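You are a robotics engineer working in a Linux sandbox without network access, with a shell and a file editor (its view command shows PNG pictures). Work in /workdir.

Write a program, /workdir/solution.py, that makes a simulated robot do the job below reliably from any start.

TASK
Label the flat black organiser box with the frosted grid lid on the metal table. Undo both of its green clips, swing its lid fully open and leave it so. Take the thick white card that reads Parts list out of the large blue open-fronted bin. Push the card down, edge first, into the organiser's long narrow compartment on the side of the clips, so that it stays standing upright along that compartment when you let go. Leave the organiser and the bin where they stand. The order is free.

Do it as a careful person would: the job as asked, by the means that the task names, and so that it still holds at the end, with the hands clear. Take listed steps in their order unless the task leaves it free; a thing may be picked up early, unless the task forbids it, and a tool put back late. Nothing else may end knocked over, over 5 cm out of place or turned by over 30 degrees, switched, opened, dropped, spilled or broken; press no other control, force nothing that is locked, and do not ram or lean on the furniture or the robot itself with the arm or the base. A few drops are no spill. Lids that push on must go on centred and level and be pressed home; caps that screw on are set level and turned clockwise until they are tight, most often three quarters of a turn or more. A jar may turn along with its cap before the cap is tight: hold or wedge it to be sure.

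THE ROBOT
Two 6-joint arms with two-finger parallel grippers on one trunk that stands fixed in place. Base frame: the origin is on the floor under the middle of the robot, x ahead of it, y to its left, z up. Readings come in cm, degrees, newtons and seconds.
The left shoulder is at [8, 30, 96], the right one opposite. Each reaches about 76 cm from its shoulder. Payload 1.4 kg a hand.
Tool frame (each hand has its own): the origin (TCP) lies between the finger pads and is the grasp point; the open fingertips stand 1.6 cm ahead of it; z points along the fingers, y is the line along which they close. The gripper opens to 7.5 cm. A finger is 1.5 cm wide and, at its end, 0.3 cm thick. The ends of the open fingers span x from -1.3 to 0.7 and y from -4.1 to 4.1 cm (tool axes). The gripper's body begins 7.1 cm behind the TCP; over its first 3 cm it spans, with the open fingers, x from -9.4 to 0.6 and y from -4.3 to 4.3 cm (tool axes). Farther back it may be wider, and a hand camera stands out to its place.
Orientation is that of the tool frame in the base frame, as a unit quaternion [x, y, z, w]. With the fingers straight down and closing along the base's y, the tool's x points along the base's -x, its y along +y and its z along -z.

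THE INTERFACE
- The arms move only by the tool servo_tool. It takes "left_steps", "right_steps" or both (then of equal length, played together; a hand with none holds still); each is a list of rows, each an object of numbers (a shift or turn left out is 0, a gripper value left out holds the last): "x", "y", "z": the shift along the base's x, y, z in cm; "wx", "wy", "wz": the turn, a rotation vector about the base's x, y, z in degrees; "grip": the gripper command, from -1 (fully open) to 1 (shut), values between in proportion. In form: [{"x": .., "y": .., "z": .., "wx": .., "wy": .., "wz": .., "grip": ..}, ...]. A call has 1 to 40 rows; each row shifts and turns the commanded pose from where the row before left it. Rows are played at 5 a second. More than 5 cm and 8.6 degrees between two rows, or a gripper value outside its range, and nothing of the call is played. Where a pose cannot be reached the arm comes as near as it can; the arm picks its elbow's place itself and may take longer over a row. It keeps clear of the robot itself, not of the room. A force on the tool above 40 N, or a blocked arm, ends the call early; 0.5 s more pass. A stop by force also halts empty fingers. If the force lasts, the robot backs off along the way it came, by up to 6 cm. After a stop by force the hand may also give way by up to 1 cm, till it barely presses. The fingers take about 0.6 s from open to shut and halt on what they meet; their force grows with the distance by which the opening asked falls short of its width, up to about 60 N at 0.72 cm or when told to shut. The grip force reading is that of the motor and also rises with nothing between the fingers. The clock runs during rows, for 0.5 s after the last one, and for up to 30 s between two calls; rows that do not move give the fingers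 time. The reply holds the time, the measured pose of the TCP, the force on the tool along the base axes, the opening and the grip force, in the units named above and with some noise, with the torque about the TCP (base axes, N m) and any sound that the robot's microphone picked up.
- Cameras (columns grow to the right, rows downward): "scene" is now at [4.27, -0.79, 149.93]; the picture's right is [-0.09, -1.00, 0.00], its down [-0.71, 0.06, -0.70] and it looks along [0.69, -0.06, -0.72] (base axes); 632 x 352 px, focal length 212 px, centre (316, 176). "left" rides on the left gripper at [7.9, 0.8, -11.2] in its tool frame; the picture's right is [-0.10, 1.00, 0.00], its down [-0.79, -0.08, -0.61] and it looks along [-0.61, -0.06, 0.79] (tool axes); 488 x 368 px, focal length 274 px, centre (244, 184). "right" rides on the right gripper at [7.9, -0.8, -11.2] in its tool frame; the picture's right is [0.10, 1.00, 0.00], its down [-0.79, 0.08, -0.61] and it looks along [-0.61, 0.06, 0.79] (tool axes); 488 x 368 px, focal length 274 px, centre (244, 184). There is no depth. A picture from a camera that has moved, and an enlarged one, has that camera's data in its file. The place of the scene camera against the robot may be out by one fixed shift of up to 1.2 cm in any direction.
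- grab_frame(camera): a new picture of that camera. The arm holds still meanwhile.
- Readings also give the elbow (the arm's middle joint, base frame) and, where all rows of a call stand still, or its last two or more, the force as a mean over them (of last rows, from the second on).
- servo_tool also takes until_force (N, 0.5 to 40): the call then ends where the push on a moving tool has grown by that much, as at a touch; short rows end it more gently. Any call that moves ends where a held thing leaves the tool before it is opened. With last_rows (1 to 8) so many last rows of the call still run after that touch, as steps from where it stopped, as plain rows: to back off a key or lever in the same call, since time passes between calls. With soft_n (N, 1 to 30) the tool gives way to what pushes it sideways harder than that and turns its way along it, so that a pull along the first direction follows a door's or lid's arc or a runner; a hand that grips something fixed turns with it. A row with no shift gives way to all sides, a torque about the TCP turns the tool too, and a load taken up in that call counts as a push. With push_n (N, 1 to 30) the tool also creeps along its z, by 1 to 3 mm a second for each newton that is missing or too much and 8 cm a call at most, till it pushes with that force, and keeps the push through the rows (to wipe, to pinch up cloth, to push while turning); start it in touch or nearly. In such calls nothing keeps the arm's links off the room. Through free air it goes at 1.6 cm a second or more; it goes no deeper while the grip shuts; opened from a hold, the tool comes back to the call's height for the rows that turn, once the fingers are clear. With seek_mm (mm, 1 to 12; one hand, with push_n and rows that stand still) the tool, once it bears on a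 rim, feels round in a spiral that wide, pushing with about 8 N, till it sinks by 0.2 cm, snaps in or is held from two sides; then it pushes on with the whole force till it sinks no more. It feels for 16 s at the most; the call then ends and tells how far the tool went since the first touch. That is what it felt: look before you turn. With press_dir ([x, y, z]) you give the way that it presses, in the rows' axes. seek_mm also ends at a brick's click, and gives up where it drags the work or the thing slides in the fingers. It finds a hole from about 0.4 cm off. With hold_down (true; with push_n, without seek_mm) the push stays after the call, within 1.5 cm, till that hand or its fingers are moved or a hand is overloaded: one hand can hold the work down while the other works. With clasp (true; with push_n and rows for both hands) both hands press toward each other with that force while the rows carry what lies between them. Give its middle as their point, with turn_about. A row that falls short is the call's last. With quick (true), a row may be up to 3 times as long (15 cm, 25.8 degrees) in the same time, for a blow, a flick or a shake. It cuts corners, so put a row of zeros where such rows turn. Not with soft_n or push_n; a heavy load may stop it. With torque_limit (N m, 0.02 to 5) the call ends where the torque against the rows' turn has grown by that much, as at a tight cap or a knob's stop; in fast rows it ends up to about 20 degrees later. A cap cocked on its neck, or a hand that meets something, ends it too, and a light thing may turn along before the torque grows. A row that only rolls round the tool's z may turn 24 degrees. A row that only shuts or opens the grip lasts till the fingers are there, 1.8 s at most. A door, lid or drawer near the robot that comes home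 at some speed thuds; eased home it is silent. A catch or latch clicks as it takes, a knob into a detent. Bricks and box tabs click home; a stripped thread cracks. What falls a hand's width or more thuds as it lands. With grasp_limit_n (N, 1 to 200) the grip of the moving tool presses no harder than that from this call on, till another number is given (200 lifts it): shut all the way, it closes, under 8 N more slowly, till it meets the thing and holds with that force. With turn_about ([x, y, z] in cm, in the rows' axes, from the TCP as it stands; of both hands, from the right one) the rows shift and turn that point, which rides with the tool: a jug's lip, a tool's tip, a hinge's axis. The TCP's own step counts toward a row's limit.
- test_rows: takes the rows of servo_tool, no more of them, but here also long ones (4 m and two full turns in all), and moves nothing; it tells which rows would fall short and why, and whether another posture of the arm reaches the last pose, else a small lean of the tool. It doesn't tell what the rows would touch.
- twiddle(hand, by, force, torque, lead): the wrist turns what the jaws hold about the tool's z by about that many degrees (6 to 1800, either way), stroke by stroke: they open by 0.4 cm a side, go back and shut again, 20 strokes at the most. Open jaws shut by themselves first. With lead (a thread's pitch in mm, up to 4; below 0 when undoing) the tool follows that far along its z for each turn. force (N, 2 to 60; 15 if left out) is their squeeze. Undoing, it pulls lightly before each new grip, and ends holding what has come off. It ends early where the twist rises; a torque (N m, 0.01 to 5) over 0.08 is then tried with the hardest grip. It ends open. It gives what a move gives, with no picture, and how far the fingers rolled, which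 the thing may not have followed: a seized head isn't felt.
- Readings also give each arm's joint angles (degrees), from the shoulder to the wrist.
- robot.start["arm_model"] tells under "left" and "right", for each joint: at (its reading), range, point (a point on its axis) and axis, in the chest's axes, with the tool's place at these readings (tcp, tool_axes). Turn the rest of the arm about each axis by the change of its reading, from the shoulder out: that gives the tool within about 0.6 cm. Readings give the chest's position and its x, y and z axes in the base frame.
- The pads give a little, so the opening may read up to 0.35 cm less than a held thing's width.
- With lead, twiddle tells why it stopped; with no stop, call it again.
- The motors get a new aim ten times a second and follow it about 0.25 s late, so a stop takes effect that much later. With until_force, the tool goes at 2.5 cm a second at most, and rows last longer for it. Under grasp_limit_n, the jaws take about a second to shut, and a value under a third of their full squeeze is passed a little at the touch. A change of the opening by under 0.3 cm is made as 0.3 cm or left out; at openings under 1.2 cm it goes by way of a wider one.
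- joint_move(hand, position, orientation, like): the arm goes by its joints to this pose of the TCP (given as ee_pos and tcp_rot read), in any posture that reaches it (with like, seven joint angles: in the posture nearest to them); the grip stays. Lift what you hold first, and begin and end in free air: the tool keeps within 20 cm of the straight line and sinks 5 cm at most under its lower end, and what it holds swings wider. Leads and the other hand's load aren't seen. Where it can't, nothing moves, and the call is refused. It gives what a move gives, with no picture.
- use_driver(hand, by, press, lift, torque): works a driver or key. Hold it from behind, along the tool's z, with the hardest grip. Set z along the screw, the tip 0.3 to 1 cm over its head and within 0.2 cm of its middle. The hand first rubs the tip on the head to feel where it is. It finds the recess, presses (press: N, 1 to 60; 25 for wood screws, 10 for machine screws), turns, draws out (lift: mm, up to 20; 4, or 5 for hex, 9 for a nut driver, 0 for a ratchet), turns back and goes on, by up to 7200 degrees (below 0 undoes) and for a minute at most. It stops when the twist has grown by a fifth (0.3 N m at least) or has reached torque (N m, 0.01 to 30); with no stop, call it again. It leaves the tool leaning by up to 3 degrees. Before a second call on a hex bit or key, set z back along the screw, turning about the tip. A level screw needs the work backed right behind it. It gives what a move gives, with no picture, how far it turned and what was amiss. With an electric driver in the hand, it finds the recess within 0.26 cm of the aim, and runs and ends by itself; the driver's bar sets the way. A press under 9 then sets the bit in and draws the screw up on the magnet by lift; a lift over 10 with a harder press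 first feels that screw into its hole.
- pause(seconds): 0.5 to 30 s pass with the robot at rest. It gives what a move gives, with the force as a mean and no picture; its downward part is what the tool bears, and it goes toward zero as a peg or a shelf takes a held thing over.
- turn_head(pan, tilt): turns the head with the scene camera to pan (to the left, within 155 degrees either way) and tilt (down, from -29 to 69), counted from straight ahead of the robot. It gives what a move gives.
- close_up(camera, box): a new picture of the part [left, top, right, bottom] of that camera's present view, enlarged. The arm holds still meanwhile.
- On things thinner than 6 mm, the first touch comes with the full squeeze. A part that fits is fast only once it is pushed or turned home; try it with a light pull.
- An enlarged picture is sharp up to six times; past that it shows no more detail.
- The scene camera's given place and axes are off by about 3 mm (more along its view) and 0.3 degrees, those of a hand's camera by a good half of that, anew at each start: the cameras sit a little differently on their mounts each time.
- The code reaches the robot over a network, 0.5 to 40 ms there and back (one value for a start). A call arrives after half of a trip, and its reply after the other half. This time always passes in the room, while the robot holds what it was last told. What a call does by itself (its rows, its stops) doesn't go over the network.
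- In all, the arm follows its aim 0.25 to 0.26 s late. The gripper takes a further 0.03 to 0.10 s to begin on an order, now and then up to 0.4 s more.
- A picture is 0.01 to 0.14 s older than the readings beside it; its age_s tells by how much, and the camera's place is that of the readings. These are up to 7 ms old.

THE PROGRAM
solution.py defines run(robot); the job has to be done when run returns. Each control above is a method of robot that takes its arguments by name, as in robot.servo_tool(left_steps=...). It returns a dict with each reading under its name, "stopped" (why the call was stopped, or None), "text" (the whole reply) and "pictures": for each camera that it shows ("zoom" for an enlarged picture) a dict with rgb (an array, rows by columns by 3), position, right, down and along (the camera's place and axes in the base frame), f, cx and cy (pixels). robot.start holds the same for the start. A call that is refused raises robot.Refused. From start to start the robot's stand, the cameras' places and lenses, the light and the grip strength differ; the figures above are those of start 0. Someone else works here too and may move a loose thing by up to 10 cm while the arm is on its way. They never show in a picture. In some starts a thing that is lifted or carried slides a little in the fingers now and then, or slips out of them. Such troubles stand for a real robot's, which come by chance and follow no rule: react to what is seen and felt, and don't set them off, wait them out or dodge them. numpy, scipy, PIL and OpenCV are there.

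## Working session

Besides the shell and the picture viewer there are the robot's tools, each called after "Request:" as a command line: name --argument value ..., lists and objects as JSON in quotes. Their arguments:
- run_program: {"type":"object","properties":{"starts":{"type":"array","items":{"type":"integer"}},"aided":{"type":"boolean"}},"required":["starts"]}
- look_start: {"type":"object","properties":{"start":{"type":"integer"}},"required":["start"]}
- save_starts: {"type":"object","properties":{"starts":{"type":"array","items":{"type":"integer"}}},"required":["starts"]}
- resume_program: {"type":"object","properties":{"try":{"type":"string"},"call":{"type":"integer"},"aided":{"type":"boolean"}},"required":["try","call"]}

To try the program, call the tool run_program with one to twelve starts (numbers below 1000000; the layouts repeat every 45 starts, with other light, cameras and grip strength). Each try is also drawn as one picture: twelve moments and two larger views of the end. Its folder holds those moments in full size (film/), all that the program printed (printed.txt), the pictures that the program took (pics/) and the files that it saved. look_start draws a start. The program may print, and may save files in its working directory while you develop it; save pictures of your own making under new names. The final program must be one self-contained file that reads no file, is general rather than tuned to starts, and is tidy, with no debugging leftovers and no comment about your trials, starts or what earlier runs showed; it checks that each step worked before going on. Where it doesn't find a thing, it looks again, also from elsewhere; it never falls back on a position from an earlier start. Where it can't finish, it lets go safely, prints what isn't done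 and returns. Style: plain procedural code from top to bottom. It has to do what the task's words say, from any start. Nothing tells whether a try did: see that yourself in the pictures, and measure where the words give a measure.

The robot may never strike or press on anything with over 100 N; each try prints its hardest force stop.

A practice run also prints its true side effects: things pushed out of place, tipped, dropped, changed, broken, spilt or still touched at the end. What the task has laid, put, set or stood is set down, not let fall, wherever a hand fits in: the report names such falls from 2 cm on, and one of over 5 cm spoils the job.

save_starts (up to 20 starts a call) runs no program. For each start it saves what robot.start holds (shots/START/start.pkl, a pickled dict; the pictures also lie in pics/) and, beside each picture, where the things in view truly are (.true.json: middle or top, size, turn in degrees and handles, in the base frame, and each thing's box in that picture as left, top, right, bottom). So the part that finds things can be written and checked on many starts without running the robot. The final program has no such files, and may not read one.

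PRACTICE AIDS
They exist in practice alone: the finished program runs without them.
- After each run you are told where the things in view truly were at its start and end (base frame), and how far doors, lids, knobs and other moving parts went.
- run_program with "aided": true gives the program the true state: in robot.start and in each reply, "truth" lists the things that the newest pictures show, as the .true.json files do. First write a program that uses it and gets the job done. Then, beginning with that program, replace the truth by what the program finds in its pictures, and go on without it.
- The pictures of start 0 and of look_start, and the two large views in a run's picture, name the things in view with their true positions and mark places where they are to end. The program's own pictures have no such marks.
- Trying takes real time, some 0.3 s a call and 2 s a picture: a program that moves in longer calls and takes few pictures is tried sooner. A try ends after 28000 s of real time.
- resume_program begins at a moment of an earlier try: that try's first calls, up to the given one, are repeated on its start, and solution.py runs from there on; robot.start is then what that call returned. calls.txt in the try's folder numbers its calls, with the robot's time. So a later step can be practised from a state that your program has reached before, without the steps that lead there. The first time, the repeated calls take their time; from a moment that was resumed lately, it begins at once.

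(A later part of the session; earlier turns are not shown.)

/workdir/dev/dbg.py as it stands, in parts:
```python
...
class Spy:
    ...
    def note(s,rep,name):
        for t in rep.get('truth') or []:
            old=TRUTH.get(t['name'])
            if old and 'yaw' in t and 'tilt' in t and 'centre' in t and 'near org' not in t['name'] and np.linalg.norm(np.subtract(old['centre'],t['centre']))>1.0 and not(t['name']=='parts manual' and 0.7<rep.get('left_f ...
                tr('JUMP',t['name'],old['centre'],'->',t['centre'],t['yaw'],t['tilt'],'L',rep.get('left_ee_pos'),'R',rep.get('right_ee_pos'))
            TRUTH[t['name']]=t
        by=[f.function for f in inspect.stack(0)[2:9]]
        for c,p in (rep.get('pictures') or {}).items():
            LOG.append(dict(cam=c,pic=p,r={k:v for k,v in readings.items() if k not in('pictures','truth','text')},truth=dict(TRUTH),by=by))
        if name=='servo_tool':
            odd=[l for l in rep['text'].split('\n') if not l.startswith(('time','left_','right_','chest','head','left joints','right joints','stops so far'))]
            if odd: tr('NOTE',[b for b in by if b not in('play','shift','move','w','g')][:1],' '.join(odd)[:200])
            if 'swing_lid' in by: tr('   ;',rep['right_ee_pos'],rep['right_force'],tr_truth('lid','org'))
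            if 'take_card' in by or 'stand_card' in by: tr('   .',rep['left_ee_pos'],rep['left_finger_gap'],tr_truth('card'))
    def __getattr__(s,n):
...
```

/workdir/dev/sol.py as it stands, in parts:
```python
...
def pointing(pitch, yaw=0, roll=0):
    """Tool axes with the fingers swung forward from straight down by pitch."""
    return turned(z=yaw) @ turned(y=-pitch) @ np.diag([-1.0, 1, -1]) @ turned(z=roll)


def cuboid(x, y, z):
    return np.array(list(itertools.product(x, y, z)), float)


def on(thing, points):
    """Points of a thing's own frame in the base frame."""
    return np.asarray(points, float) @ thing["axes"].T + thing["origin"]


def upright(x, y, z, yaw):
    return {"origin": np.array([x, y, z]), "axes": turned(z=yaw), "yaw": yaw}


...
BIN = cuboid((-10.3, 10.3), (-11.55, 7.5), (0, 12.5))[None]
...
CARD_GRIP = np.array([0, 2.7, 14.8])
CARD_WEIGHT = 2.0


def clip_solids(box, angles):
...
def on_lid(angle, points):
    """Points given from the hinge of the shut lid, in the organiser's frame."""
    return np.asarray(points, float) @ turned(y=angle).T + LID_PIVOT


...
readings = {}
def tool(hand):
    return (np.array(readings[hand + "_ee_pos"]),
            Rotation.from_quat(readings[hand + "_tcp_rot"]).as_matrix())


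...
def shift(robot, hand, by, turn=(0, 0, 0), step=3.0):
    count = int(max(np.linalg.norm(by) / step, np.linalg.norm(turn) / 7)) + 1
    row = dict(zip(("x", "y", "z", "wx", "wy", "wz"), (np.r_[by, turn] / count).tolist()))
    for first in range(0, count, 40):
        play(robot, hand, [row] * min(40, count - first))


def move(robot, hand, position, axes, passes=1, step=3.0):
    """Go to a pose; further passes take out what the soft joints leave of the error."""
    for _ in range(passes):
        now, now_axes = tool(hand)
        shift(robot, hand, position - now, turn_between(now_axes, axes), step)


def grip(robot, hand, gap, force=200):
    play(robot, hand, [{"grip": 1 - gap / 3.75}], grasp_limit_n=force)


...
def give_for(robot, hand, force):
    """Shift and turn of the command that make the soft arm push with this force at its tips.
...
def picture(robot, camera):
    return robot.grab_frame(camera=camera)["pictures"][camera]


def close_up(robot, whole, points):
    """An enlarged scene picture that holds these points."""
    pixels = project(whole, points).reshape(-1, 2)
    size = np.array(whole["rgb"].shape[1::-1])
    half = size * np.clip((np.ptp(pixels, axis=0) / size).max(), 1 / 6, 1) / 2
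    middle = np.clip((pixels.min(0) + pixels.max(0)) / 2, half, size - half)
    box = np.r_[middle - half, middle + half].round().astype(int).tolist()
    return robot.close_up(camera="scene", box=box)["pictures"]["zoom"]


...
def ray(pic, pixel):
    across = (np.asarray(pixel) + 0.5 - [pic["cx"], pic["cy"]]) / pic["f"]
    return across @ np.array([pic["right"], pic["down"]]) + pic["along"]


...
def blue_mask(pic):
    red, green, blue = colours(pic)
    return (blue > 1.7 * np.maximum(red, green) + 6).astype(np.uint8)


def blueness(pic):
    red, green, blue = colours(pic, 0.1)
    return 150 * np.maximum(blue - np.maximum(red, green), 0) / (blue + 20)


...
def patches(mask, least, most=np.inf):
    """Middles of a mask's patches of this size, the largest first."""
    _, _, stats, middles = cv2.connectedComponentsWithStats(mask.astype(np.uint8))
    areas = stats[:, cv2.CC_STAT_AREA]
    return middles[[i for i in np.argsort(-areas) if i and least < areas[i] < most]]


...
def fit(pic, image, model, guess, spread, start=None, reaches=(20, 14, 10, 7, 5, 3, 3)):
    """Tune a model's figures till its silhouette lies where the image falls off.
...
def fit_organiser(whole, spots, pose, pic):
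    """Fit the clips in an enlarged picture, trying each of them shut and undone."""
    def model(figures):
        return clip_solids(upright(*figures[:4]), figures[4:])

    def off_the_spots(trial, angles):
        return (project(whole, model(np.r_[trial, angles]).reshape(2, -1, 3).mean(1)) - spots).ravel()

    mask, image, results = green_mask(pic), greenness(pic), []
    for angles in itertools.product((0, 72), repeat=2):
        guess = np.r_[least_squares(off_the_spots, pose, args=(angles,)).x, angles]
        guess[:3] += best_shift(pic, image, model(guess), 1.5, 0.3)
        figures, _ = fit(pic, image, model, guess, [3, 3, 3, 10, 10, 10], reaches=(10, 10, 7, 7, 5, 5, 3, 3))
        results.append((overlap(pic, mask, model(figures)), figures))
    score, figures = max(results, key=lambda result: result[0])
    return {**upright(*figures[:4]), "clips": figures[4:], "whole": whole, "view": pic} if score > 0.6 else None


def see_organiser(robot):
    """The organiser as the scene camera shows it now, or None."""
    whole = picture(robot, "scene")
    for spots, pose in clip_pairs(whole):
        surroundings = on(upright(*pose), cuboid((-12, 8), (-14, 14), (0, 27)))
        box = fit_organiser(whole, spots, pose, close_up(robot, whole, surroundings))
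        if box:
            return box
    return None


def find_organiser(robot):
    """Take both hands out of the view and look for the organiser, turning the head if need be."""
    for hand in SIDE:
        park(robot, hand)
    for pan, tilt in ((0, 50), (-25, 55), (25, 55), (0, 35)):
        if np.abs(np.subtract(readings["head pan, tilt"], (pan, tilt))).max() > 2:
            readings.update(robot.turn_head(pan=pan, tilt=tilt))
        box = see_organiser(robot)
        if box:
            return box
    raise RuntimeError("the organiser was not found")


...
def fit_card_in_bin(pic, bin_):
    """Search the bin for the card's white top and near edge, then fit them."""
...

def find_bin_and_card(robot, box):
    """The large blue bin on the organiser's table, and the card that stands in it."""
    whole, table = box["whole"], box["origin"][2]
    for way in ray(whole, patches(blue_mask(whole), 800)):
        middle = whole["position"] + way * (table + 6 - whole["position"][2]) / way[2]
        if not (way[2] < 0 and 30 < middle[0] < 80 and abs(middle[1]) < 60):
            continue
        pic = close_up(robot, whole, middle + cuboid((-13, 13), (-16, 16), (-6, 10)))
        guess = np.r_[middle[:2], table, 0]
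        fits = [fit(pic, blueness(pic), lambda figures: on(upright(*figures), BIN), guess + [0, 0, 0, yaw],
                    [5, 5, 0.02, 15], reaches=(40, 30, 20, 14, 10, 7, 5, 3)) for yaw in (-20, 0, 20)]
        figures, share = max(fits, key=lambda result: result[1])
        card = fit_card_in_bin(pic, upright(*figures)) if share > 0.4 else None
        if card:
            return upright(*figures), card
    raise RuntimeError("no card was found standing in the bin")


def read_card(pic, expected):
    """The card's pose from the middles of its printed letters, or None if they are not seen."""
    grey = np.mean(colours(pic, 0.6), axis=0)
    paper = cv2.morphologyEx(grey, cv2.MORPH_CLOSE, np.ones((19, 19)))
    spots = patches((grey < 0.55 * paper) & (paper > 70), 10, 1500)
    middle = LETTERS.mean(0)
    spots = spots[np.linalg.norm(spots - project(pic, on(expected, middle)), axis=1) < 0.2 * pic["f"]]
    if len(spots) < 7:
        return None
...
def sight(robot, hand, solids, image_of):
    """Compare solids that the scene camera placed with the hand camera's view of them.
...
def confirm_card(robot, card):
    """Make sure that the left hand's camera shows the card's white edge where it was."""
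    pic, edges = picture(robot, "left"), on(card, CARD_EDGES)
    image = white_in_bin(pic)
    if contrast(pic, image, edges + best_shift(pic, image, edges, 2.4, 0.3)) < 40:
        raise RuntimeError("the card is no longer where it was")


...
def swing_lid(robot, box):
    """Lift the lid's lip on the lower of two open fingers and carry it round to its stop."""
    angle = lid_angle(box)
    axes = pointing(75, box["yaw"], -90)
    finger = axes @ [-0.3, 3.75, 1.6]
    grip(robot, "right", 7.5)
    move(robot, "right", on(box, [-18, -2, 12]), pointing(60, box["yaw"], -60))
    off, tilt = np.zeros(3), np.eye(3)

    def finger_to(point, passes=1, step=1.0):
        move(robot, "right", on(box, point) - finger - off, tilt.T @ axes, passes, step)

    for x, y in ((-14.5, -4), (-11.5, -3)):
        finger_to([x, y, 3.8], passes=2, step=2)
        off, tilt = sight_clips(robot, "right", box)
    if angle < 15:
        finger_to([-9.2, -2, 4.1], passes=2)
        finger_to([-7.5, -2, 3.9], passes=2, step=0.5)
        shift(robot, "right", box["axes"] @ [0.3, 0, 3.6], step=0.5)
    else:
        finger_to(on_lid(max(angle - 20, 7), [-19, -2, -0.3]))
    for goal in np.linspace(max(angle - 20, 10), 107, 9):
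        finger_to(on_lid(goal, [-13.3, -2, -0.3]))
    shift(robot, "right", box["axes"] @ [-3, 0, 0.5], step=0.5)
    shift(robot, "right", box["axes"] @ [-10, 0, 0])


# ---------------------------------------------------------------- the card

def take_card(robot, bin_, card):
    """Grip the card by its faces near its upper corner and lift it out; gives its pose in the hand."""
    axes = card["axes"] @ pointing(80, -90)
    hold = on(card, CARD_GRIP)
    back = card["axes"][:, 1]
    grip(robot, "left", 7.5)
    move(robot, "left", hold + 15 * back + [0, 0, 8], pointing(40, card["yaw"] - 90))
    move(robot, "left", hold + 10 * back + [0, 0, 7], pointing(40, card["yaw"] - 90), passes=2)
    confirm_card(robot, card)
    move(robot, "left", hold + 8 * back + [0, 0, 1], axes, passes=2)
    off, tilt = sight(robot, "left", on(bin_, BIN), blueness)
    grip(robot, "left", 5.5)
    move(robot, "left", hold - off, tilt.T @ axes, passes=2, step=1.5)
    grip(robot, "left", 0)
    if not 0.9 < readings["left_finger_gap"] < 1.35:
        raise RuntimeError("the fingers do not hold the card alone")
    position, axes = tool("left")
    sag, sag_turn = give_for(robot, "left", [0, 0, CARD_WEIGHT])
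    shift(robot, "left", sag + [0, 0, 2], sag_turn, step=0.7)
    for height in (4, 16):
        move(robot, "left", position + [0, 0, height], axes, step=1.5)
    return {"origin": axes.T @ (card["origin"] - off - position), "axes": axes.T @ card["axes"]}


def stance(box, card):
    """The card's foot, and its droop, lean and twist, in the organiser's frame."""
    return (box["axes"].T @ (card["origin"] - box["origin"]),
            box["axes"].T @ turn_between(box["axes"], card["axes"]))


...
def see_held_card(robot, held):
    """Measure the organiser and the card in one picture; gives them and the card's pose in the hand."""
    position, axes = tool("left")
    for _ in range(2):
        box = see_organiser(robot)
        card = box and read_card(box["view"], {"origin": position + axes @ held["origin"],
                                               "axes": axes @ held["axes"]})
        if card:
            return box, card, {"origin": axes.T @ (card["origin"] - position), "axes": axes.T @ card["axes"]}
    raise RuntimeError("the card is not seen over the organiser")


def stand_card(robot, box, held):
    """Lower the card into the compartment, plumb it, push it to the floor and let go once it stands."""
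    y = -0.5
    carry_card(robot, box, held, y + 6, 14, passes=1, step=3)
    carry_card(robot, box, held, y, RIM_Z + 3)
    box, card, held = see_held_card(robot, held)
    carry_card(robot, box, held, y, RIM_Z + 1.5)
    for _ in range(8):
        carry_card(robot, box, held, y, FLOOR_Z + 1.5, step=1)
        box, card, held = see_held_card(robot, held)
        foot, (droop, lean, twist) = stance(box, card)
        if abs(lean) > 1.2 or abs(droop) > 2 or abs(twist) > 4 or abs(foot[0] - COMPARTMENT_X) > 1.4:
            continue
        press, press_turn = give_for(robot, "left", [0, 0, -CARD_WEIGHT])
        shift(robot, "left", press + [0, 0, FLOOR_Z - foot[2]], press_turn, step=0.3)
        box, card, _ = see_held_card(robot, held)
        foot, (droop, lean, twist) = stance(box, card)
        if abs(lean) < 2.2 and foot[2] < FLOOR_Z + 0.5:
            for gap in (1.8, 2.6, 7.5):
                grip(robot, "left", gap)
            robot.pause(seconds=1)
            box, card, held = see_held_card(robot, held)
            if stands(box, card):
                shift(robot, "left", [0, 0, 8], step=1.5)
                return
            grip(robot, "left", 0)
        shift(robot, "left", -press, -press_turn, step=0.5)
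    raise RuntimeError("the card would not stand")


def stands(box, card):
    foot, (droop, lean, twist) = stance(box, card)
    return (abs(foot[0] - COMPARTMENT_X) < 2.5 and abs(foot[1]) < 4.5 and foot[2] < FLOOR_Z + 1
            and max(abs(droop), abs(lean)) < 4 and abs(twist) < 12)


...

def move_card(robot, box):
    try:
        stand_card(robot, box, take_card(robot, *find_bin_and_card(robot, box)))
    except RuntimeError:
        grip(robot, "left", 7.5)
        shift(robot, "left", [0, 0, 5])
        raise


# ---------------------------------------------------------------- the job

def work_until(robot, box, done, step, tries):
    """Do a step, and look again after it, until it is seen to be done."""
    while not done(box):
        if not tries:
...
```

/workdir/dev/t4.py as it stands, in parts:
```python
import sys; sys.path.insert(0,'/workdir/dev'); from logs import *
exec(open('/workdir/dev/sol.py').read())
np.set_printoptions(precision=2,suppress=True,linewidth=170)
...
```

```bash
cd /workdir; cp dev/sol.py dev/sol_029.py; python3 - <<'E'
s=open('dev/sol.py').read()
def rep(a,b):
    global s
    assert s.count(a)==1,(s.count(a),a)
    s=s.replace(a,b)
rep('''def close_up(robot, whole, points):''','''def scene_views(robot):
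    """Scene pictures from one head pose after the other, for as long as more are wanted."""
    for pan, tilt in ((0, 50), (25, 55), (-25, 55), (0, 35)):
        if np.abs(np.subtract(readings["head pan, tilt"], (pan, tilt))).max() > 2:
            readings.update(robot.turn_head(pan=pan, tilt=tilt))
        yield picture(robot, "scene")


def close_up(robot, whole, points):''')
rep('''"clips": figures[4:], "whole": whole, "view": pic}''','''"clips": figures[4:], "view": pic}''')
rep('''def see_organiser(robot):
    """The organiser as the scene camera shows it now, or None."""
    whole = picture(robot, "scene")
''','''def see_organiser(robot, whole):
    """The organiser as the scene camera shows it now, or None."""
''')
rep('''    for pan, tilt in ((0, 50), (-25, 55), (25, 55), (0, 35)):
        if np.abs(np.subtract(readings["head pan, tilt"], (pan, tilt))).max() > 2:
            readings.update(robot.turn_head(pan=pan, tilt=tilt))
        box = see_organiser(robot)
''','''    for whole in scene_views(robot):
        box = see_organiser(robot, whole)
''')
a=s.index('def find_bin_and_card'); b=s.index('def read_card')
s=s[:a]+'''def see_bin(robot, whole, table):
    """The large blue bin on a table of this height, or None."""
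    for way in ray(whole, patches(blue_mask(whole), 800)):
        middle = whole["position"] + way * (table + 6 - whole["position"][2]) / way[2]
        if not (way[2] < 0 and 30 < middle[0] < 80 and abs(middle[1]) < 60):
            continue
        pic = close_up(robot, whole, middle + cuboid((-13, 13), (-16, 16), (-6, 10)))
        fits = [fit(pic, blueness(pic), lambda figures: on(upright(*figures), BIN), np.r_[middle[:2], table, yaw],
                    [5, 5, 0.02, 15], reaches=(40, 30, 20, 14, 10, 7, 5, 3)) for yaw in (-20, 0, 20)]
        figures, share = max(fits, key=lambda result: result[1])
        if share > 0.4:
            return {**upright(*figures), "view": pic}
    return None


def find_bin_and_card(robot, table):
    for whole in scene_views(robot):
        bin_ = see_bin(robot, whole, table)
        card = bin_ and fit_card_in_bin(bin_["view"], bin_)
        if card:
            return bin_, card
    raise RuntimeError("no card was found standing in the bin")


'''+s[b:]
a=s.index('    if angle < 15:\n        finger_to([-9.2'); b=s.index('# ---------------------------------------------------------------- the card')
s=s[:a]+'''    try:
        if angle < 15:
            finger_to([-9.2, -2, 4.1], passes=2)
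            finger_to([-7.5, -2, 3.9], passes=2, step=0.5)
            shift(robot, "right", box["axes"] @ [0.3, 0, 3.6], step=0.5)
        else:
            finger_to(on_lid(max(angle - 20, 7), [-19, -2, -0.3]))
        for goal in np.linspace(max(angle - 20, 10), 107, 9):
            finger_to(on_lid(goal, [-13.3, -2, -0.3]))
    finally:
        shift(robot, "right", box["axes"] @ [-3, 0, 0.5], step=0.5)
        shift(robot, "right", box["axes"] @ [-10, 0, 0])


'''+s[b:]
a=s.index('def take_card'); b=s.index('def stance')
s=s[:a]+'''def holds_card():
    return 0.9 < readings["left_finger_gap"] < 1.35


def grip_card(robot, bin_, card):
    """Grip the card by its faces near its upper corner; gives its pose in the hand."""
    axes = card["axes"] @ pointing(80, -90)
    hold = on(card, CARD_GRIP)
    back = card["axes"][:, 1]
    grip(robot, "left", 7.5)
    move(robot, "left", hold + 15 * back + [0, 0, 8], pointing(40, card["yaw"] - 90))
    move(robot, "left", hold + 10 * back + [0, 0, 7], pointing(40, card["yaw"] - 90), passes=2)
    confirm_card(robot, card)
    move(robot, "left", hold + 8 * back + [0, 0, 1], axes, passes=2)
    off, tilt = sight(robot, "left", on(bin_, BIN), blueness)
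    grip(robot, "left", 5.5)
    move(robot, "left", hold - off, tilt.T @ axes, passes=2, step=1.5)
    grip(robot, "left", 0)
    if not holds_card():
        let_go(robot)
        raise RuntimeError("the fingers do not hold the card alone")
    position, axes = tool("left")
    return {"origin": axes.T @ (card["origin"] - off - position), "axes": axes.T @ card["axes"]}


def lift_card(robot):
    """Take up the card's weight and draw it straight out of the bin."""
    position, axes = tool("left")
    sag, sag_turn = give_for(robot, "left", [0, 0, CARD_WEIGHT])
    shift(robot, "left", sag + [0, 0, 2], sag_turn, step=0.7)
    for height in (4, LIFT):
        move(robot, "left", position + [0, 0, height], axes, step=1.5)


def put_card_back(robot, position, axes):
    """Set the card down again at the pose of the hand at which it was gripped."""
    now, now_axes = tool("left")
    if np.linalg.norm((now - position)[:2]) > 3:
        move(robot, "left", np.r_[now[:2], position[2] + LIFT], now_axes, step=1.5)
        move(robot, "left", position + [0, 0, LIFT], axes, passes=2)
    move(robot, "left", position, axes, passes=2, step=1)


def open_gently(robot):
    for gap in (1.8, 2.6, 7.5):
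        grip(robot, "left", gap)


def let_go(robot):
    open_gently(robot)
    shift(robot, "left", [0, 0, 8], step=1.5)


'''+s[b:]
rep('CARD_WEIGHT = 2.0\n','CARD_WEIGHT = 2.0\nLIFT = 16\n')
rep('''    for _ in range(2):
        box = see_organiser(robot)
''','''    for whole in scene_views(robot):
        box = see_organiser(robot, whole)
''')
rep('''            for gap in (1.8, 2.6, 7.5):
                grip(robot, "left", gap)
            robot.pause(seconds=1)
            box, card, held = see_held_card(robot, held)
            if stands(box, card):
                shift(robot, "left", [0, 0, 8], step=1.5)
                return
''','''            open_gently(robot)
            robot.pause(seconds=1)
            box, card, held = see_held_card(robot, held)
            if stands(box, card):
                return
''')
a=s.index('def move_card'); b=s.index('# ---------------------------------------------------------------- the job')
s=s[:a]+'''def move_card(robot, box):
    """Take the card from the bin to the organiser; if that fails with it in the hand, put it back."""
    held = grip_card(robot, *find_bin_and_card(robot, box["origin"][2]))
    source = tool("left")
    try:
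        lift_card(robot)
        stand_card(robot, box, held)
    finally:
        if holds_card():
            put_card_back(robot, *source)
        let_go(robot)


'''+s[b:]
open('dev/sol.py','w').write(s)
E
python3 -c "import ast;ast.parse(open('/workdir/dev/sol.py').read())"; sed -n '/^def holds_card/,$p' dev/sol.py | head -150; ls runs | tail -8; ls runs/029_start8 runs/029_start8/film
```

```text
def holds_card():
    return 0.9 < readings["left_finger_gap"] < 1.35


def grip_card(robot, bin_, card):
    """Grip the card by its faces near its upper corner; gives its pose in the hand."""
    axes = card["axes"] @ pointing(80, -90)
    hold = on(card, CARD_GRIP)
    back = card["axes"][:, 1]
    grip(robot, "left", 7.5)
    move(robot, "left", hold + 15 * back + [0, 0, 8], pointing(40, card["yaw"] - 90))
    move(robot, "left", hold + 10 * back + [0, 0, 7], pointing(40, card["yaw"] - 90), passes=2)
    confirm_card(robot, card)
    move(robot, "left", hold + 8 * back + [0, 0, 1], axes, passes=2)
    off, tilt = sight(robot, "left", on(bin_, BIN), blueness)
    grip(robot, "left", 5.5)
    move(robot, "left", hold - off, tilt.T @ axes, passes=2, step=1.5)
    grip(robot, "left", 0)
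    if not holds_card():
        let_go(robot)
        raise RuntimeError("the fingers do not hold the card alone")
    position, axes = tool("left")
    return {"origin": axes.T @ (card["origin"] - off - position), "axes": axes.T @ card["axes"]}


def lift_card(robot):
    """Take up the card's weight and draw it straight out of the bin."""
    position, axes = tool("left")
    sag, sag_turn = give_for(robot, "left", [0, 0, CARD_WEIGHT])
    shift(robot, "left", sag + [0, 0, 2], sag_turn, step=0.7)
    for height in (4, LIFT):
        move(robot, "left", position + [0, 0, height], axes, step=1.5)


def put_card_back(robot, position, axes):
    """Set the card down again at the pose of the hand at which it was gripped."""
    now, now_axes = tool("left")
    if np.linalg.norm((now - position)[:2]) > 3:
        move(robot, "left", np.r_[now[:2], position[2] + LIFT], now_axes, step=1.5)
        move(robot, "left", position + [0, 0, LIFT], axes, passes=2)
    move(robot, "left", position, axes, passes=2, step=1)


def open_gently(robot):
    for gap in (1.8, 2.6, 7.5):
        grip(robot, "left", gap)


def let_go(robot):
    open_gently(robot)
    shift(robot, "left", [0, 0, 8], step=1.5)


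def stance(box, card):
    """The card's foot, and its droop, lean and twist, in the organiser's frame."""
    return (box["axes"].T @ (card["origin"] - box["origin"]),
            box["axes"].T @ turn_between(box["axes"], card["axes"]))


def carry_card(robot, box, held, y, height, passes=2, step=1.5):
    """Bring the card upright over the compartment with its lower edge at this height."""
    axes = box["axes"] @ held["axes"].T
    move(robot, "left", on(box, [COMPARTMENT_X + 0.5, y, height]) - axes @ held["origin"], axes, passes, step)


def see_held_card(robot, held):
    """Measure the organiser and the card in one picture; gives them and the card's pose in the hand."""
    position, axes = tool("left")
    for whole in scene_views(robot):
        box = see_organiser(robot, whole)
        card = box and read_card(box["view"], {"origin": position + axes @ held["origin"],
                                               "axes": axes @ held["axes"]})
        if card:
            return box, card, {"origin": axes.T @ (card["origin"] - position), "axes": axes.T @ card["axes"]}
    raise RuntimeError("the card is not seen over the organiser")


def stand_card(robot, box, held):
    """Lower the card into the compartment, plumb it, push it to the floor and let go once it stands."""
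    y = -0.5
    carry_card(robot, box, held, y + 6, 14, passes=1, step=3)
    carry_card(robot, box, held, y, RIM_Z + 3)
    box, card, held = see_held_card(robot, held)
    carry_card(robot, box, held, y, RIM_Z + 1.5)
    for _ in range(8):
        carry_card(robot, box, held, y, FLOOR_Z + 1.5, step=1)
        box, card, held = see_held_card(robot, held)
        foot, (droop, lean, twist) = stance(box, card)
        if abs(lean) > 1.2 or abs(droop) > 2 or abs(twist) > 4 or abs(foot[0] - COMPARTMENT_X) > 1.4:
            continue
        press, press_turn = give_for(robot, "left", [0, 0, -CARD_WEIGHT])
        shift(robot, "left", press + [0, 0, FLOOR_Z - foot[2]], press_turn, step=0.3)
        box, card, _ = see_held_card(robot, held)
        foot, (droop, lean, twist) = stance(box, card)
        if abs(lean) < 2.2 and foot[2] < FLOOR_Z + 0.5:
            open_gently(robot)
            robot.pause(seconds=1)
            box, card, held = see_held_card(robot, held)
            if stands(box, card):
                return
            grip(robot, "left", 0)
        shift(robot, "left", -press, -press_turn, step=0.5)
    raise RuntimeError("the card would not stand")


def stands(box, card):
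    foot, (droop, lean, twist) = stance(box, card)
    return (abs(foot[0] - COMPARTMENT_X) < 2.5 and abs(foot[1]) < 4.5 and foot[2] < FLOOR_Z + 1
            and max(abs(droop), abs(lean)) < 4 and abs(twist) < 12)


def card_stands(box):
    card = read_card(box["view"], {"origin": on(box, [COMPARTMENT_X, 0, FLOOR_Z]), "axes": box["axes"]})
    return card is not None and stands(box, card)


def move_card(robot, box):
    """Take the card from the bin to the organiser; if that fails with it in the hand, put it back."""
    held = grip_card(robot, *find_bin_and_card(robot, box["origin"][2]))
    source = tool("left")
    try:
        lift_card(robot)
        stand_card(robot, box, held)
    finally:
        if holds_card():
            put_card_back(robot, *source)
        let_go(robot)


# ---------------------------------------------------------------- the job

def work_until(robot, box, done, step, tries):
    """Do a step, and look again after it, until it is seen to be done."""
    while not done(box):
        if not tries:
            raise RuntimeError("no tries are left")
        tries -= 1
        try:
            step(robot, box)
        except (RuntimeError, robot.Refused) as trouble:
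            print("Looking again:", trouble)
        box = find_organiser(robot)
    return box


def run(robot):
    readings.update(robot.start)
    to_do = ["undo the clips", "open the lid", "stand the card in the organiser"]
    try:
        box = work_until(robot, find_organiser(robot), clips_undone, undo_clip, tries=7)
028_start13
028_start14
028_start15
028_start17
028_start8
029_start14
029_start15
029_start8
runs/029_start8:
calls.txt
film
film.png
log.pkl
pics
printed.txt
solution.py
trace.txt

runs/029_start8/film:
00_0s.png
01_11s.png
02_37s.png
03_56s.png
04_71s.png
05_98s.png
06_115s.png
07_143s.png
08_160s.png
09_179s.png
10_201s.png
11_214s.png
```

View /workdir/start0/pics/000_scene.png

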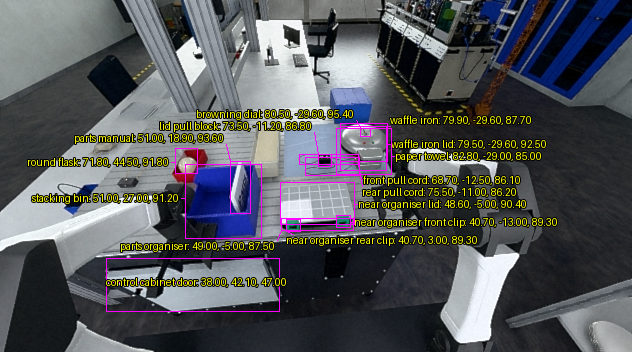

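```bash
cd /workdir; python3 - <<'E'
s=open('dev/sol.py').read()
def rep(a,b):
    global s
    assert s.count(a)==1,(s.count(a),a)
    s=s.replace(a,b)
rep('''    for gap in (1.8, 2.6, 7.5):
        grip(robot, "left", gap)
''','''    for gap in (1.8, 2.6, 7.5):
        if readings["left_finger_gap"] < gap - 0.3:
            grip(robot, "left", gap)
''')
rep('''    finally:
        if holds_card():
            put_card_back(robot, *source)
        let_go(robot)
''','''    except (RuntimeError, robot.Refused):
        if holds_card():
            put_card_back(robot, *source)
        raise
    finally:
        let_go(robot)
''')
open('dev/sol.py','w').write(s)
d=open('dev/dbg.py').read()
d=d.replace("if 'take_card' in by or 'stand_card' in by:","if 'move_card' in by:")
d=d.replace("inspect.stack(0)[2:9]","inspect.stack(0)[2:12]")
open('dev/dbg.py','w').write(d)
E
cat > dev/force_fail.py <<'E'

_shc=see_held_card; CNT=[0]
def see_held_card(robot,held):
    CNT[0]+=1
    if CNT[0]==2: raise RuntimeError('forced')
    return _shc(robot,held)
E
cat dev/sol.py dev/dbg.py dev/force_fail.py > solution.py; grep -n -E 'grab_frame|close_up' runs/029_start14/calls.txt | cut -c1-120 | sed -n 12,26p
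```

```text
96:96 112.0 s grab_frame
115:115 136.5 s grab_frame
116:116 136.6 s close_up
117:117 137.0 s close_up
122:122 142.4 s grab_frame
125:125 145.1 s grab_frame
136:136 160.8 s grab_frame
137:137 160.9 s close_up
142:142 165.7 s grab_frame
143:143 165.8 s close_up
145:145 169.2 s grab_frame
146:146 169.2 s close_up
151:151 174.6 s grab_frame
152:152 174.6 s close_up
156:156 182.0 s grab_frame
```

Request:
resume_program --try "029_start14" --call 114 --aided true

```text
start 14: the program ran to its end; ended at 229 s after 83 calls; force stops 0; side effects: none; picture: runs/030_start14/film.png
truly, at the start (base frame, cm): near organiser front clip middle [40.7, -18.0, 89.3], turned to 0.0 degrees (shut 0.0, open 75.0); near organiser rear clip middle [40.7, -2.0, 89.3], turned to 0.0 degrees (shut 0.0, open 75.0); near organiser lid middle [48.6, -10.0, 90.4], turned to -0.0 degrees (shut 0.0, open 105.0); parts manual middle [51.0, 13.9, 93.6], turned -90.0 degrees; parts organiser middle [49.0, -10.0, 87.5], turned 0.0 degrees; stacking bin middle [51.1, 22.0, 91.2], turned -90.0 degrees; front pull cord middle [68.7, -17.5, 86.1]; lid pull block middle [73.5, -16.2, 86.8], turned -90.0 degrees; rear pull cord middle [75.5, -16.0, 86.2]; waffle iron lid middle [79.5, -34.6, 92.5], turned to -0.0 degrees (shut 0.0, open 100.0); waffle iron middle [79.9, -34.6, 87.7], turned -90.0 degrees; browning dial middle [80.5, -34.6, 95.4], turned to 0.0 degrees (shut 0.0, open 240.0); round flask middle [71.8, 39.5, 91.8], turned -90.0 degrees; cabinet latch middle [37.6, 59.7, 59.5], turned to -0.0 degrees (shut 0.0, open 90.0); control cabinet door middle [38.0, 37.1, 47.0], turned to 0.0 degrees (shut 0.0, open 115.0); paper towel middle [82.8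, -34.0, 85.0], its own corners [[65.8, -23.0, 85.0], [65.8, -45.0, 85.0], [99.8, -45.0, 85.0], [99.8, -23.0, 85.0]], 100% lying open
truly, at the end (base frame, cm): near organiser front clip middle [39.9, -18.0, 87.0], turned to 75.0 degrees (shut 0.0, open 75.0); near organiser rear clip middle [39.5, -2.0, 87.0], turned to 75.0 degrees (shut 0.0, open 75.0); near organiser lid middle [59.1, -9.5, 97.8], turned to 105.0 degrees (shut 0.0, open 105.0); parts manual middle [46.2, -10.4, 93.6], turned -179.0 degrees; near organiser compartment top [45.9, -9.9, 85.4], turned 2.0 degrees; stacking bin middle [51.1, 21.9, 91.2], turned -90.0 degrees; parts organiser middle [49.5, -9.8, 87.5], turned 2.0 degrees
truly, parts that move: near organiser front clip turns from 0 (shut) to 75 (open) degrees: 0 at the start, 0 to 75 on the way, 75 at the end; near organiser rear clip turns from 0 (shut) to 75 (open) degrees: 0 at the start, 0 to 75 on the way, 75 at the end; near organiser lid turns from 0 (shut) to 105 (open) degrees: -0 at the start, -0 to 105 on the way, 105 at the end; waffle iron lid turns from 0 (shut) to 100 (open) degrees: -0 at the start, -0 to -0 on the way, -0 at the end; browning dial turns from 0 (shut) to 240 (open) degrees: 0 at the start, 0 to 0 on the way, 0 at the end; cabinet latch turns from 0 (shut) to 90 (open) degrees: -0 at the start, -0 to -0 on the way, -0 at the end; control cabinet door turns from 0 (shut) to 115 (open) degrees: 0 at the start, 0 to 0 on the way, 0 at the end
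Looking again: forced
The clips are undone, the lid is open and the card stands in the organiser.
```

```bash
cd /workdir; grep -A22 'forced' runs/030_start14/trace.txt | head -5; grep -B12 'PRINT Looking' runs/030_start14/trace.txt | cut -c1-130; cat dev/sol.py dev/dbg.py > solution.py
```

```text
  181 PRINT Looking again: forced
  185 find_organiser [ 49.49 -10.18  86.01] 1.5 [76.19 75.6 ] | org [49.5, -9.8, 87.5] 2.0 0 clips 75.0 75.0 lid 105.0
  185 find_bin_and_card [51.35 21.62 86.01] -0.4 [51.   12.26 86.41] [-0.54  0.02 -3.25] 0.94 | bin [51.1, 22.0, 91.2] -90.0 card [51.1, 12.8, 93.6] -93.0 0 [85.4, 101.9]
  185    . [26.51, 38.37, 103.49] 7.46 | card [51.1, 12.8, 93.6] -93.0 0 [85.4, 101.9]
  186    . [33.42, 13.42, 109.31] 7.46 | card [51.1, 12.8, 93.6] -93.0 0 [85.4, 101.9]
  161    . [45.98, -8.94, 107.78] 1.16 | card [46.7, -10.4, 99.7] -178.0 0 [91.5, 108.0]
  162    . [45.43, -8.76, 104.42] 1.16 | card [46.2, -10.2, 96.5] -178.0 1 [88.2, 104.8]
  164    . [45.66, -8.87, 102.38] 1.16 | card [46.2, -10.2, 94.4] -178.0 1 [86.1, 102.8]
  165    . [45.77, -9.09, 117.95] 1.16 | card [46.4, -10.7, 110.0] -178.0 0 [101.7, 118.2]
  167    . [48.33, 13.0, 116.59] 1.16 | card [50.9, 13.3, 108.4] -93.0 3 [99.8, 116.9]
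  170    . [48.14, 13.09, 117.52] 1.16 | card [50.8, 13.0, 109.3] -93.0 1 [100.9, 117.7]
  171    . [47.69, 13.25, 102.57] 1.16 | card [50.6, 13.1, 94.5] -93.0 1 [86.2, 102.8]
  175    . [48.17, 13.07, 101.78] 1.16 | card [51.1, 12.9, 93.7] -93.0 1 [85.4, 102.0]
  176    . [48.29, 13.04, 102.15] 1.75 | card [51.1, 12.8, 93.7] -93.0 0 [85.4, 101.9]
  177    . [48.36, 13.03, 102.28] 2.55 | card [51.1, 12.8, 93.6] -93.0 0 [85.4, 101.9]
  178    . [48.37, 13.03, 102.29] 7.46 | card [51.1, 12.8, 93.6] -93.0 0 [85.4, 101.9]
  179    . [48.61, 12.8, 109.99] 7.46 | card [51.1, 12.8, 93.6] -93.0 0 [85.4, 101.9]
  181 PRINT Looking again: forced
```

Request:
run_program --starts '[45,46,47,48,49,50]'

```text
start 45: the program ran to its end; ended at 181 s after 158 calls; force stops 0; side effects: none; picture: runs/031_start45/film.png
truly, at the start (base frame, cm): near organiser front clip middle [40.7, -13.0, 89.3], turned to 0.0 degrees (shut 0.0, open 75.0); near organiser rear clip middle [40.7, 3.0, 89.3], turned to 0.0 degrees (shut 0.0, open 75.0); near organiser lid middle [48.6, -5.0, 90.4], turned to -0.0 degrees (shut 0.0, open 105.0); parts manual middle [51.0, 18.9, 93.6], turned -90.0 degrees; stacking bin middle [51.0, 27.0, 91.2], turned -90.0 degrees; parts organiser middle [49.0, -5.0, 87.5], turned 0.0 degrees; front pull cord middle [68.7, -12.5, 86.1]; lid pull block middle [73.5, -11.2, 86.8], turned -90.0 degrees; waffle iron lid middle [79.5, -29.6, 92.5], turned to -0.0 degrees (shut 0.0, open 100.0); waffle iron middle [79.9, -29.6, 87.7], turned -90.0 degrees; rear pull cord middle [75.5, -11.0, 86.2]; browning dial middle [80.5, -29.6, 95.4], turned to 0.0 degrees (shut 0.0, open 240.0); paper towel middle [82.8, -29.0, 85.0], its own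 corners [[65.8, -18.0, 85.0], [65.8, -40.0, 85.0], [99.8, -40.0, 85.0], [99.8, -18.0, 85.0]], 100% lying open; round flask middle [71.8, 44.5, 91.8], turned -90.0 degrees; control cabinet door middle [38.0, 42.1, 47.0], turned to 0.0 degrees (shut 0.0, open 115.0)
truly, at the end (base frame, cm): near organiser front clip middle [40.0, -13.1, 87.0], turned to 75.0 degrees (shut 0.0, open 75.0); near organiser rear clip middle [39.8, 2.9, 87.0], turned to 75.0 degrees (shut 0.0, open 75.0); near organiser lid middle [59.3, -4.8, 97.8], turned to 105.0 degrees (shut 0.0, open 105.0); parts manual middle [46.3, -5.7, 93.6], turned 180.0 degrees; near organiser compartment top [46.1, -5.0, 85.4], turned 1.0 degrees; stacking bin middle [51.0, 27.0, 91.2], turned -90.0 degrees; parts organiser middle [49.8, -5.0, 87.5], turned 1.0 degrees
truly, parts that move: near organiser front clip turns from 0 (shut) to 75 (open) degrees: 0 at the start, 0 to 75 on the way, 75 at the end; near organiser rear clip turns from 0 (shut) to 75 (open) degrees: 0 at the start, 0 to 75 on the way, 75 at the end; near organiser lid turns from 0 (shut) to 105 (open) degrees: -0 at the start, -0 to 105 on the way, 105 at the end; waffle iron lid turns from 0 (shut) to 100 (open) degrees: -0 at the start, -0 to -0 on the way, -0 at the end; browning dial turns from 0 (shut) to 240 (open) degrees: 0 at the start, 0 to 0 on the way, 0 at the end; control cabinet door turns from 0 (shut) to 115 (open) degrees: 0 at the start, 0 to 0 on the way, 0 at the end
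The clips are undone, the lid is open and the card stands in the organiser.

start 46: the program ran to its end; ended at 183 s after 153 calls; force stops 0; side effects: none; picture: runs/031_start46/film.png
truly, at the start (base frame, cm): near organiser front clip middle [45.7, -23.0, 89.3], turned to 0.0 degrees (shut 0.0, open 75.0); near organiser rear clip middle [45.7, -7.0, 89.3], turned to 0.0 degrees (shut 0.0, open 75.0); near organiser lid middle [53.6, -15.0, 90.4], turned to -0.0 degrees (shut 0.0, open 105.0); parts manual middle [56.0, 8.9, 93.6], turned -90.0 degrees; parts organiser middle [54.0, -15.0, 87.5], turned 0.0 degrees; stacking bin middle [56.0, 17.0, 91.2], turned -90.0 degrees; front pull cord middle [73.7, -22.5, 86.1]; lid pull block middle [78.5, -21.2, 86.8], turned -90.0 degrees; cabinet latch middle [42.6, 54.7, 59.5], turned to -0.0 degrees (shut 0.0, open 90.0); rear pull cord middle [80.5, -21.0, 86.2]; control cabinet door middle [43.0, 32.1, 47.0], turned to 0.0 degrees (shut 0.0, open 115.0)
truly, at the end (base frame, cm): near organiser front clip middle [46.0, -23.2, 87.0], turned to 75.0 degrees (shut 0.0, open 75.0); near organiser rear clip middle [45.1, -7.2, 87.0], turned to 75.0 degrees (shut 0.0, open 75.0); near organiser lid middle [64.9, -14.2, 97.8], turned to 105.0 degrees (shut 0.0, open 105.0); parts manual middle [51.4, -15.0, 93.6], turned -177.0 degrees; near organiser compartment top [51.7, -14.9, 85.4], turned 3.0 degrees; stacking bin middle [56.0, 17.0, 91.2], turned -90.0 degrees; parts organiser middle [55.4, -14.7, 87.5], turned 3.0 degrees
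truly, parts that move: near organiser front clip turns from 0 (shut) to 75 (open) degrees: 0 at the start, 0 to 75 on the way, 75 at the end; near organiser rear clip turns from 0 (shut) to 75 (open) degrees: 0 at the start, 0 to 75 on the way, 75 at the end; near organiser lid turns from 0 (shut) to 105 (open) degrees: -0 at the start, -0 to 105 on the way, 105 at the end; cabinet latch turns from 0 (shut) to 90 (open) degrees: -0 at the start, -0 to -0 on the way, -0 at the end; control cabinet door turns from 0 (shut) to 115 (open) degrees: 0 at the start, 0 to 0 on the way, 0 at the end; waffle iron lid turns from 0 (shut) to 100 (open) degrees: -0 at the start, -0 to -0 on the way, -0 at the end; browning dial turns from 0 (shut) to 240 (open) degrees: 0 at the start, 0 to 0 on the way, 0 at the end
The clips are undone, the lid is open and the card stands in the organiser.

start 47: the program ran to its end; ended at 206 s after 182 calls; force stops 0; side effects: none; picture: runs/031_start47/film.png
truly, at the start (base frame, cm): near organiser front clip middle [45.7, -18.0, 89.3], turned to 0.0 degrees (shut 0.0, open 75.0); near organiser rear clip middle [45.7, -2.0, 89.3], turned to 0.0 degrees (shut 0.0, open 75.0); near organiser lid middle [53.6, -10.0, 90.4], turned to -0.0 degrees (shut 0.0, open 105.0); parts manual middle [56.0, 13.9, 93.6], turned -90.0 degrees; near organiser compartment top [50.3, -10.0, 85.4], turned 0.0 degrees; parts organiser middle [54.0, -10.0, 87.5], turned 0.0 degrees; stacking bin middle [56.0, 22.0, 91.2], turned -90.0 degrees; front pull cord middle [73.7, -17.5, 86.1]; lid pull block middle [78.5, -16.2, 86.8], turned -90.0 degrees; rear pull cord middle [80.5, -16.0, 86.2]; cabinet latch middle [42.6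, 59.7, 59.5], turned to -0.0 degrees (shut 0.0, open 90.0); control cabinet door middle [43.0, 37.1, 47.0], turned to 0.0 degrees (shut 0.0, open 115.0)
truly, at the end (base frame, cm): near organiser front clip middle [44.5, -18.2, 87.0], turned to 75.0 degrees (shut 0.0, open 75.0); near organiser rear clip middle [44.6, -2.2, 87.0], turned to 75.0 degrees (shut 0.0, open 75.0); near organiser lid middle [63.9, -10.4, 97.8], turned to 105.0 degrees (shut 0.0, open 105.0); parts manual middle [50.7, -10.8, 93.6], turned 179.0 degrees; near organiser compartment top [50.7, -10.2, 85.4], turned -1.0 degrees; stacking bin middle [56.0, 22.0, 91.2], turned -90.0 degrees; parts organiser middle [54.4, -10.3, 87.5], turned -1.0 degrees
truly, parts that move: near organiser front clip turns from 0 (shut) to 75 (open) degrees: 0 at the start, 0 to 75 on the way, 75 at the end; near organiser rear clip turns from 0 (shut) to 75 (open) degrees: 0 at the start, 0 to 75 on the way, 75 at the end; near organiser lid turns from 0 (shut) to 105 (open) degrees: -0 at the start, -0 to 105 on the way, 105 at the end; cabinet latch turns from 0 (shut) to 90 (open) degrees: -0 at the start, -0 to -0 on the way, -0 at the end; control cabinet door turns from 0 (shut) to 115 (open) degrees: 0 at the start, 0 to 0 on the way, 0 at the end; waffle iron lid turns from 0 (shut) to 100 (open) degrees: -0 at the start, -0 to -0 on the way, -0 at the end; browning dial turns from 0 (shut) to 240 (open) degrees: 0 at the start, 0 to 0 on the way, 0 at the end
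Looking again: the left hand was stopped: stopped in row 6 (left hand): the held thing left the tool; the commanded pose is now the measured one
The clips are undone, the lid is open and the card stands in the organiser.

start 48: the program ran to its end; ended at 179 s after 151 calls; force stops 0; side effects: none; picture: runs/031_start48/film.png
truly, at the start (base frame, cm): near organiser front clip middle [50.7, -18.0, 89.3], turned to 0.0 degrees (shut 0.0, open 75.0); near organiser rear clip middle [50.7, -2.0, 89.3], turned to 0.0 degrees (shut 0.0, open 75.0); near organiser lid middle [58.6, -10.0, 90.4], turned to -0.0 degrees (shut 0.0, open 105.0); parts manual middle [61.0, 13.9, 93.6], turned -90.0 degrees; near organiser compartment top [55.3, -10.0, 85.4], turned 0.0 degrees; stacking bin middle [61.0, 22.0, 91.2], turned -90.0 degrees; parts organiser middle [59.0, -10.0, 87.5], turned 0.0 degrees; front pull cord middle [78.7, -17.5, 86.1]; cabinet latch middle [47.6, 59.7, 59.5], turned to -0.0 degrees (shut 0.0, open 90.0); control cabinet door middle [48.0, 37.1, 47.0], turned to 0.0 degrees (shut 0.0, open 115.0); round flask middle [81.8, 39.5, 91.8], turned -90.0 degrees
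truly, at the end (base frame, cm): near organiser front clip middle [50.0, -18.2, 87.0], turned to 75.0 degrees (shut 0.0, open 75.0); near organiser rear clip middle [49.4, -2.2, 87.0], turned to 75.0 degrees (shut 0.0, open 75.0); near organiser lid middle [69.1, -9.5, 97.8], turned to 105.0 degrees (shut 0.0, open 105.0); parts manual middle [55.7, -10.5, 93.6], turned -178.0 degrees; near organiser compartment top [55.9, -10.0, 85.4], turned 2.0 degrees; stacking bin middle [61.0, 22.0, 91.2], turned -90.0 degrees
truly, parts that move: near organiser front clip turns from 0 (shut) to 75 (open) degrees: 0 at the start, 0 to 75 on the way, 75 at the end; near organiser rear clip turns from 0 (shut) to 75 (open) degrees: 0 at the start, 0 to 75 on the way, 75 at the end; near organiser lid turns from 0 (shut) to 105 (open) degrees: -0 at the start, -0 to 105 on the way, 105 at the end; cabinet latch turns from 0 (shut) to 90 (open) degrees: -0 at the start, -0 to -0 on the way, -0 at the end; control cabinet door turns from 0 (shut) to 115 (open) degrees: 0 at the start, 0 to 0 on the way, 0 at the end; waffle iron lid turns from 0 (shut) to 100 (open) degrees: -0 at the start, -0 to -0 on the way, -0 at the end; browning dial turns from 0 (shut) to 240 (open) degrees: 0 at the start, 0 to 0 on the way, 0 at the end
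The clips are undone, the lid is open and the card stands in the organiser.

start 49: the program ran to its end; ended at 176 s after 149 calls; force stops 0; side effects: none; picture: runs/031_start49/film.png
truly, at the start (base frame, cm): near organiser front clip middle [40.7, -18.0, 89.3], turned to 0.0 degrees (shut 0.0, open 75.0); near organiser rear clip middle [40.7, -2.0, 89.3], turned to 0.0 degrees (shut 0.0, open 75.0); near organiser lid middle [48.6, -10.0, 90.4], turned to -0.0 degrees (shut 0.0, open 105.0); parts manual middle [51.0, 13.9, 93.6], turned -90.0 degrees; parts organiser middle [49.0, -10.0, 87.5], turned 0.0 degrees; stacking bin middle [51.0, 22.0, 91.2], turned -90.0 degrees; front pull cord middle [68.7, -17.5, 86.1]; lid pull block middle [73.5, -16.2, 86.8], turned -90.0 degrees; rear pull cord middle [75.5, -16.0, 86.2]; waffle iron lid middle [79.5, -34.6, 92.5], turned to -0.0 degrees (shut 0.0, open 100.0); waffle iron middle [79.9, -34.6, 87.7], turned -90.0 degrees; browning dial middle [80.5, -34.6, 95.4], turned to 0.0 degrees (shut 0.0, open 240.0); cabinet latch middle [37.6, 59.7, 59.5], turned to -0.0 degrees (shut 0.0, open 90.0); round flask middle [71.8, 39.5, 91.8], turned -90.0 degrees; control cabinet door middle [38.0, 37.1, 47.0], turned to 0.0 degrees (shut 0.0, open 115.0); paper towel middle [82.8, -34.0, 85.0], its own corners [[65.8, -23.0, 85.0], [65.8, -45.0, 85.0], [99.8, -45.0, 85.0], [99.8, -23.0, 85.0]], 100% lying open
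truly, at the end (base frame, cm): near organiser front clip middle [39.8, -18.1, 87.0], turned to 75.0 degrees (shut 0.0, open 75.0); near organiser rear clip middle [39.7, -2.1, 87.1], turned to 74.0 degrees (shut 0.0, open 75.0); near organiser lid middle [59.1, -9.9, 97.8], turned to 105.0 degrees (shut 0.0, open 105.0); parts manual middle [46.1, -10.7, 93.6], turned 180.0 degrees; near organiser compartment top [45.9, -10.0, 85.4], turned 0.0 degrees; stacking bin middle [51.0, 22.0, 91.2], turned -90.0 degrees; parts organiser middle [49.6, -10.0, 87.5], turned 0.0 degrees
truly, parts that move: near organiser front clip turns from 0 (shut) to 75 (open) degrees: 0 at the start, 0 to 75 on the way, 75 at the end; near organiser rear clip turns from 0 (shut) to 75 (open) degrees: 0 at the start, 0 to 75 on the way, 74 at the end; near organiser lid turns from 0 (shut) to 105 (open) degrees: -0 at the start, -0 to 105 on the way, 105 at the end; waffle iron lid turns from 0 (shut) to 100 (open) degrees: -0 at the start, -0 to -0 on the way, -0 at the end; browning dial turns from 0 (shut) to 240 (open) degrees: 0 at the start, 0 to 0 on the way, 0 at the end; cabinet latch turns from 0 (shut) to 90 (open) degrees: -0 at the start, -0 to -0 on the way, -0 at the end; control cabinet door turns from 0 (shut) to 115 (open) degrees: 0 at the start, 0 to 0 on the way, 0 at the end
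The clips are undone, the lid is open and the card stands in the organiser.

start 50: the program ran to its end; ended at 176 s after 155 calls; force stops 0; side effects: none; picture: runs/031_start50/film.png
truly, at the start (base frame, cm): near organiser front clip middle [40.7, -13.0, 89.3], turned to 0.0 degrees (shut 0.0, open 75.0); near organiser rear clip middle [40.7, 3.0, 89.3], turned to 0.0 degrees (shut 0.0, open 75.0); near organiser lid middle [48.6, -5.0, 90.4], turned to -0.0 degrees (shut 0.0, open 105.0); parts manual middle [51.0, 18.9, 93.6], turned -90.0 degrees; stacking bin middle [51.0, 27.0, 91.2], turned -90.0 degrees; parts organiser middle [49.0, -5.0, 87.5], turned 0.0 degrees; front pull cord middle [68.7, -12.5, 86.1]; lid pull block middle [73.5, -11.2, 86.8], turned -90.0 degrees; waffle iron lid middle [79.5, -29.6, 92.5], turned to -0.0 degrees (shut 0.0, open 100.0); waffle iron middle [79.9, -29.6, 87.7], turned -90.0 degrees; rear pull cord middle [75.5, -11.0, 86.2]; browning dial middle [80.5, -29.6, 95.4], turned to 0.0 degrees (shut 0.0, open 240.0); paper towel middle [82.8, -29.0, 85.0], its own corners [[65.8, -18.0, 85.0], [65.8, -40.0, 85.0], [99.8, -40.0, 85.0], [99.8, -18.0, 85.0]], 100% lying open; round flask middle [71.8, 44.5, 91.8], turned -90.0 degrees; control cabinet door middle [38.0, 42.1, 47.0], turned to 0.0 degrees (shut 0.0, open 115.0)
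truly, at the end (base frame, cm): near organiser front clip middle [39.3, -13.0, 87.0], turned to 75.0 degrees (shut 0.0, open 75.0); near organiser rear clip middle [39.3, 3.0, 87.0], turned to 75.0 degrees (shut 0.0, open 75.0); near organiser lid middle [58.6, -5.0, 97.8], turned to 105.0 degrees (shut 0.0, open 105.0); parts manual middle [45.4, -5.6, 93.6], turned 179.0 degrees; near organiser compartment top [45.4, -5.0, 85.4], turned 0.0 degrees; stacking bin middle [51.0, 27.0, 91.2], turned -90.0 degrees; parts organiser middle [49.1, -5.0, 87.5], turned 0.0 degrees
truly, parts that move: near organiser front clip turns from 0 (shut) to 75 (open) degrees: 0 at the start, 0 to 75 on the way, 75 at the end; near organiser rear clip turns from 0 (shut) to 75 (open) degrees: 0 at the start, 0 to 75 on the way, 75 at the end; near organiser lid turns from 0 (shut) to 105 (open) degrees: -0 at the start, -0 to 105 on the way, 105 at the end; waffle iron lid turns from 0 (shut) to 100 (open) degrees: -0 at the start, -0 to -0 on the way, -0 at the end; browning dial turns from 0 (shut) to 240 (open) degrees: 0 at the start, 0 to 0 on the way, 0 at the end; control cabinet door turns from 0 (shut) to 115 (open) degrees: 0 at the start, 0 to 0 on the way, 0 at the end
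The clips are undone, the lid is open and the card stands in the organiser.
```

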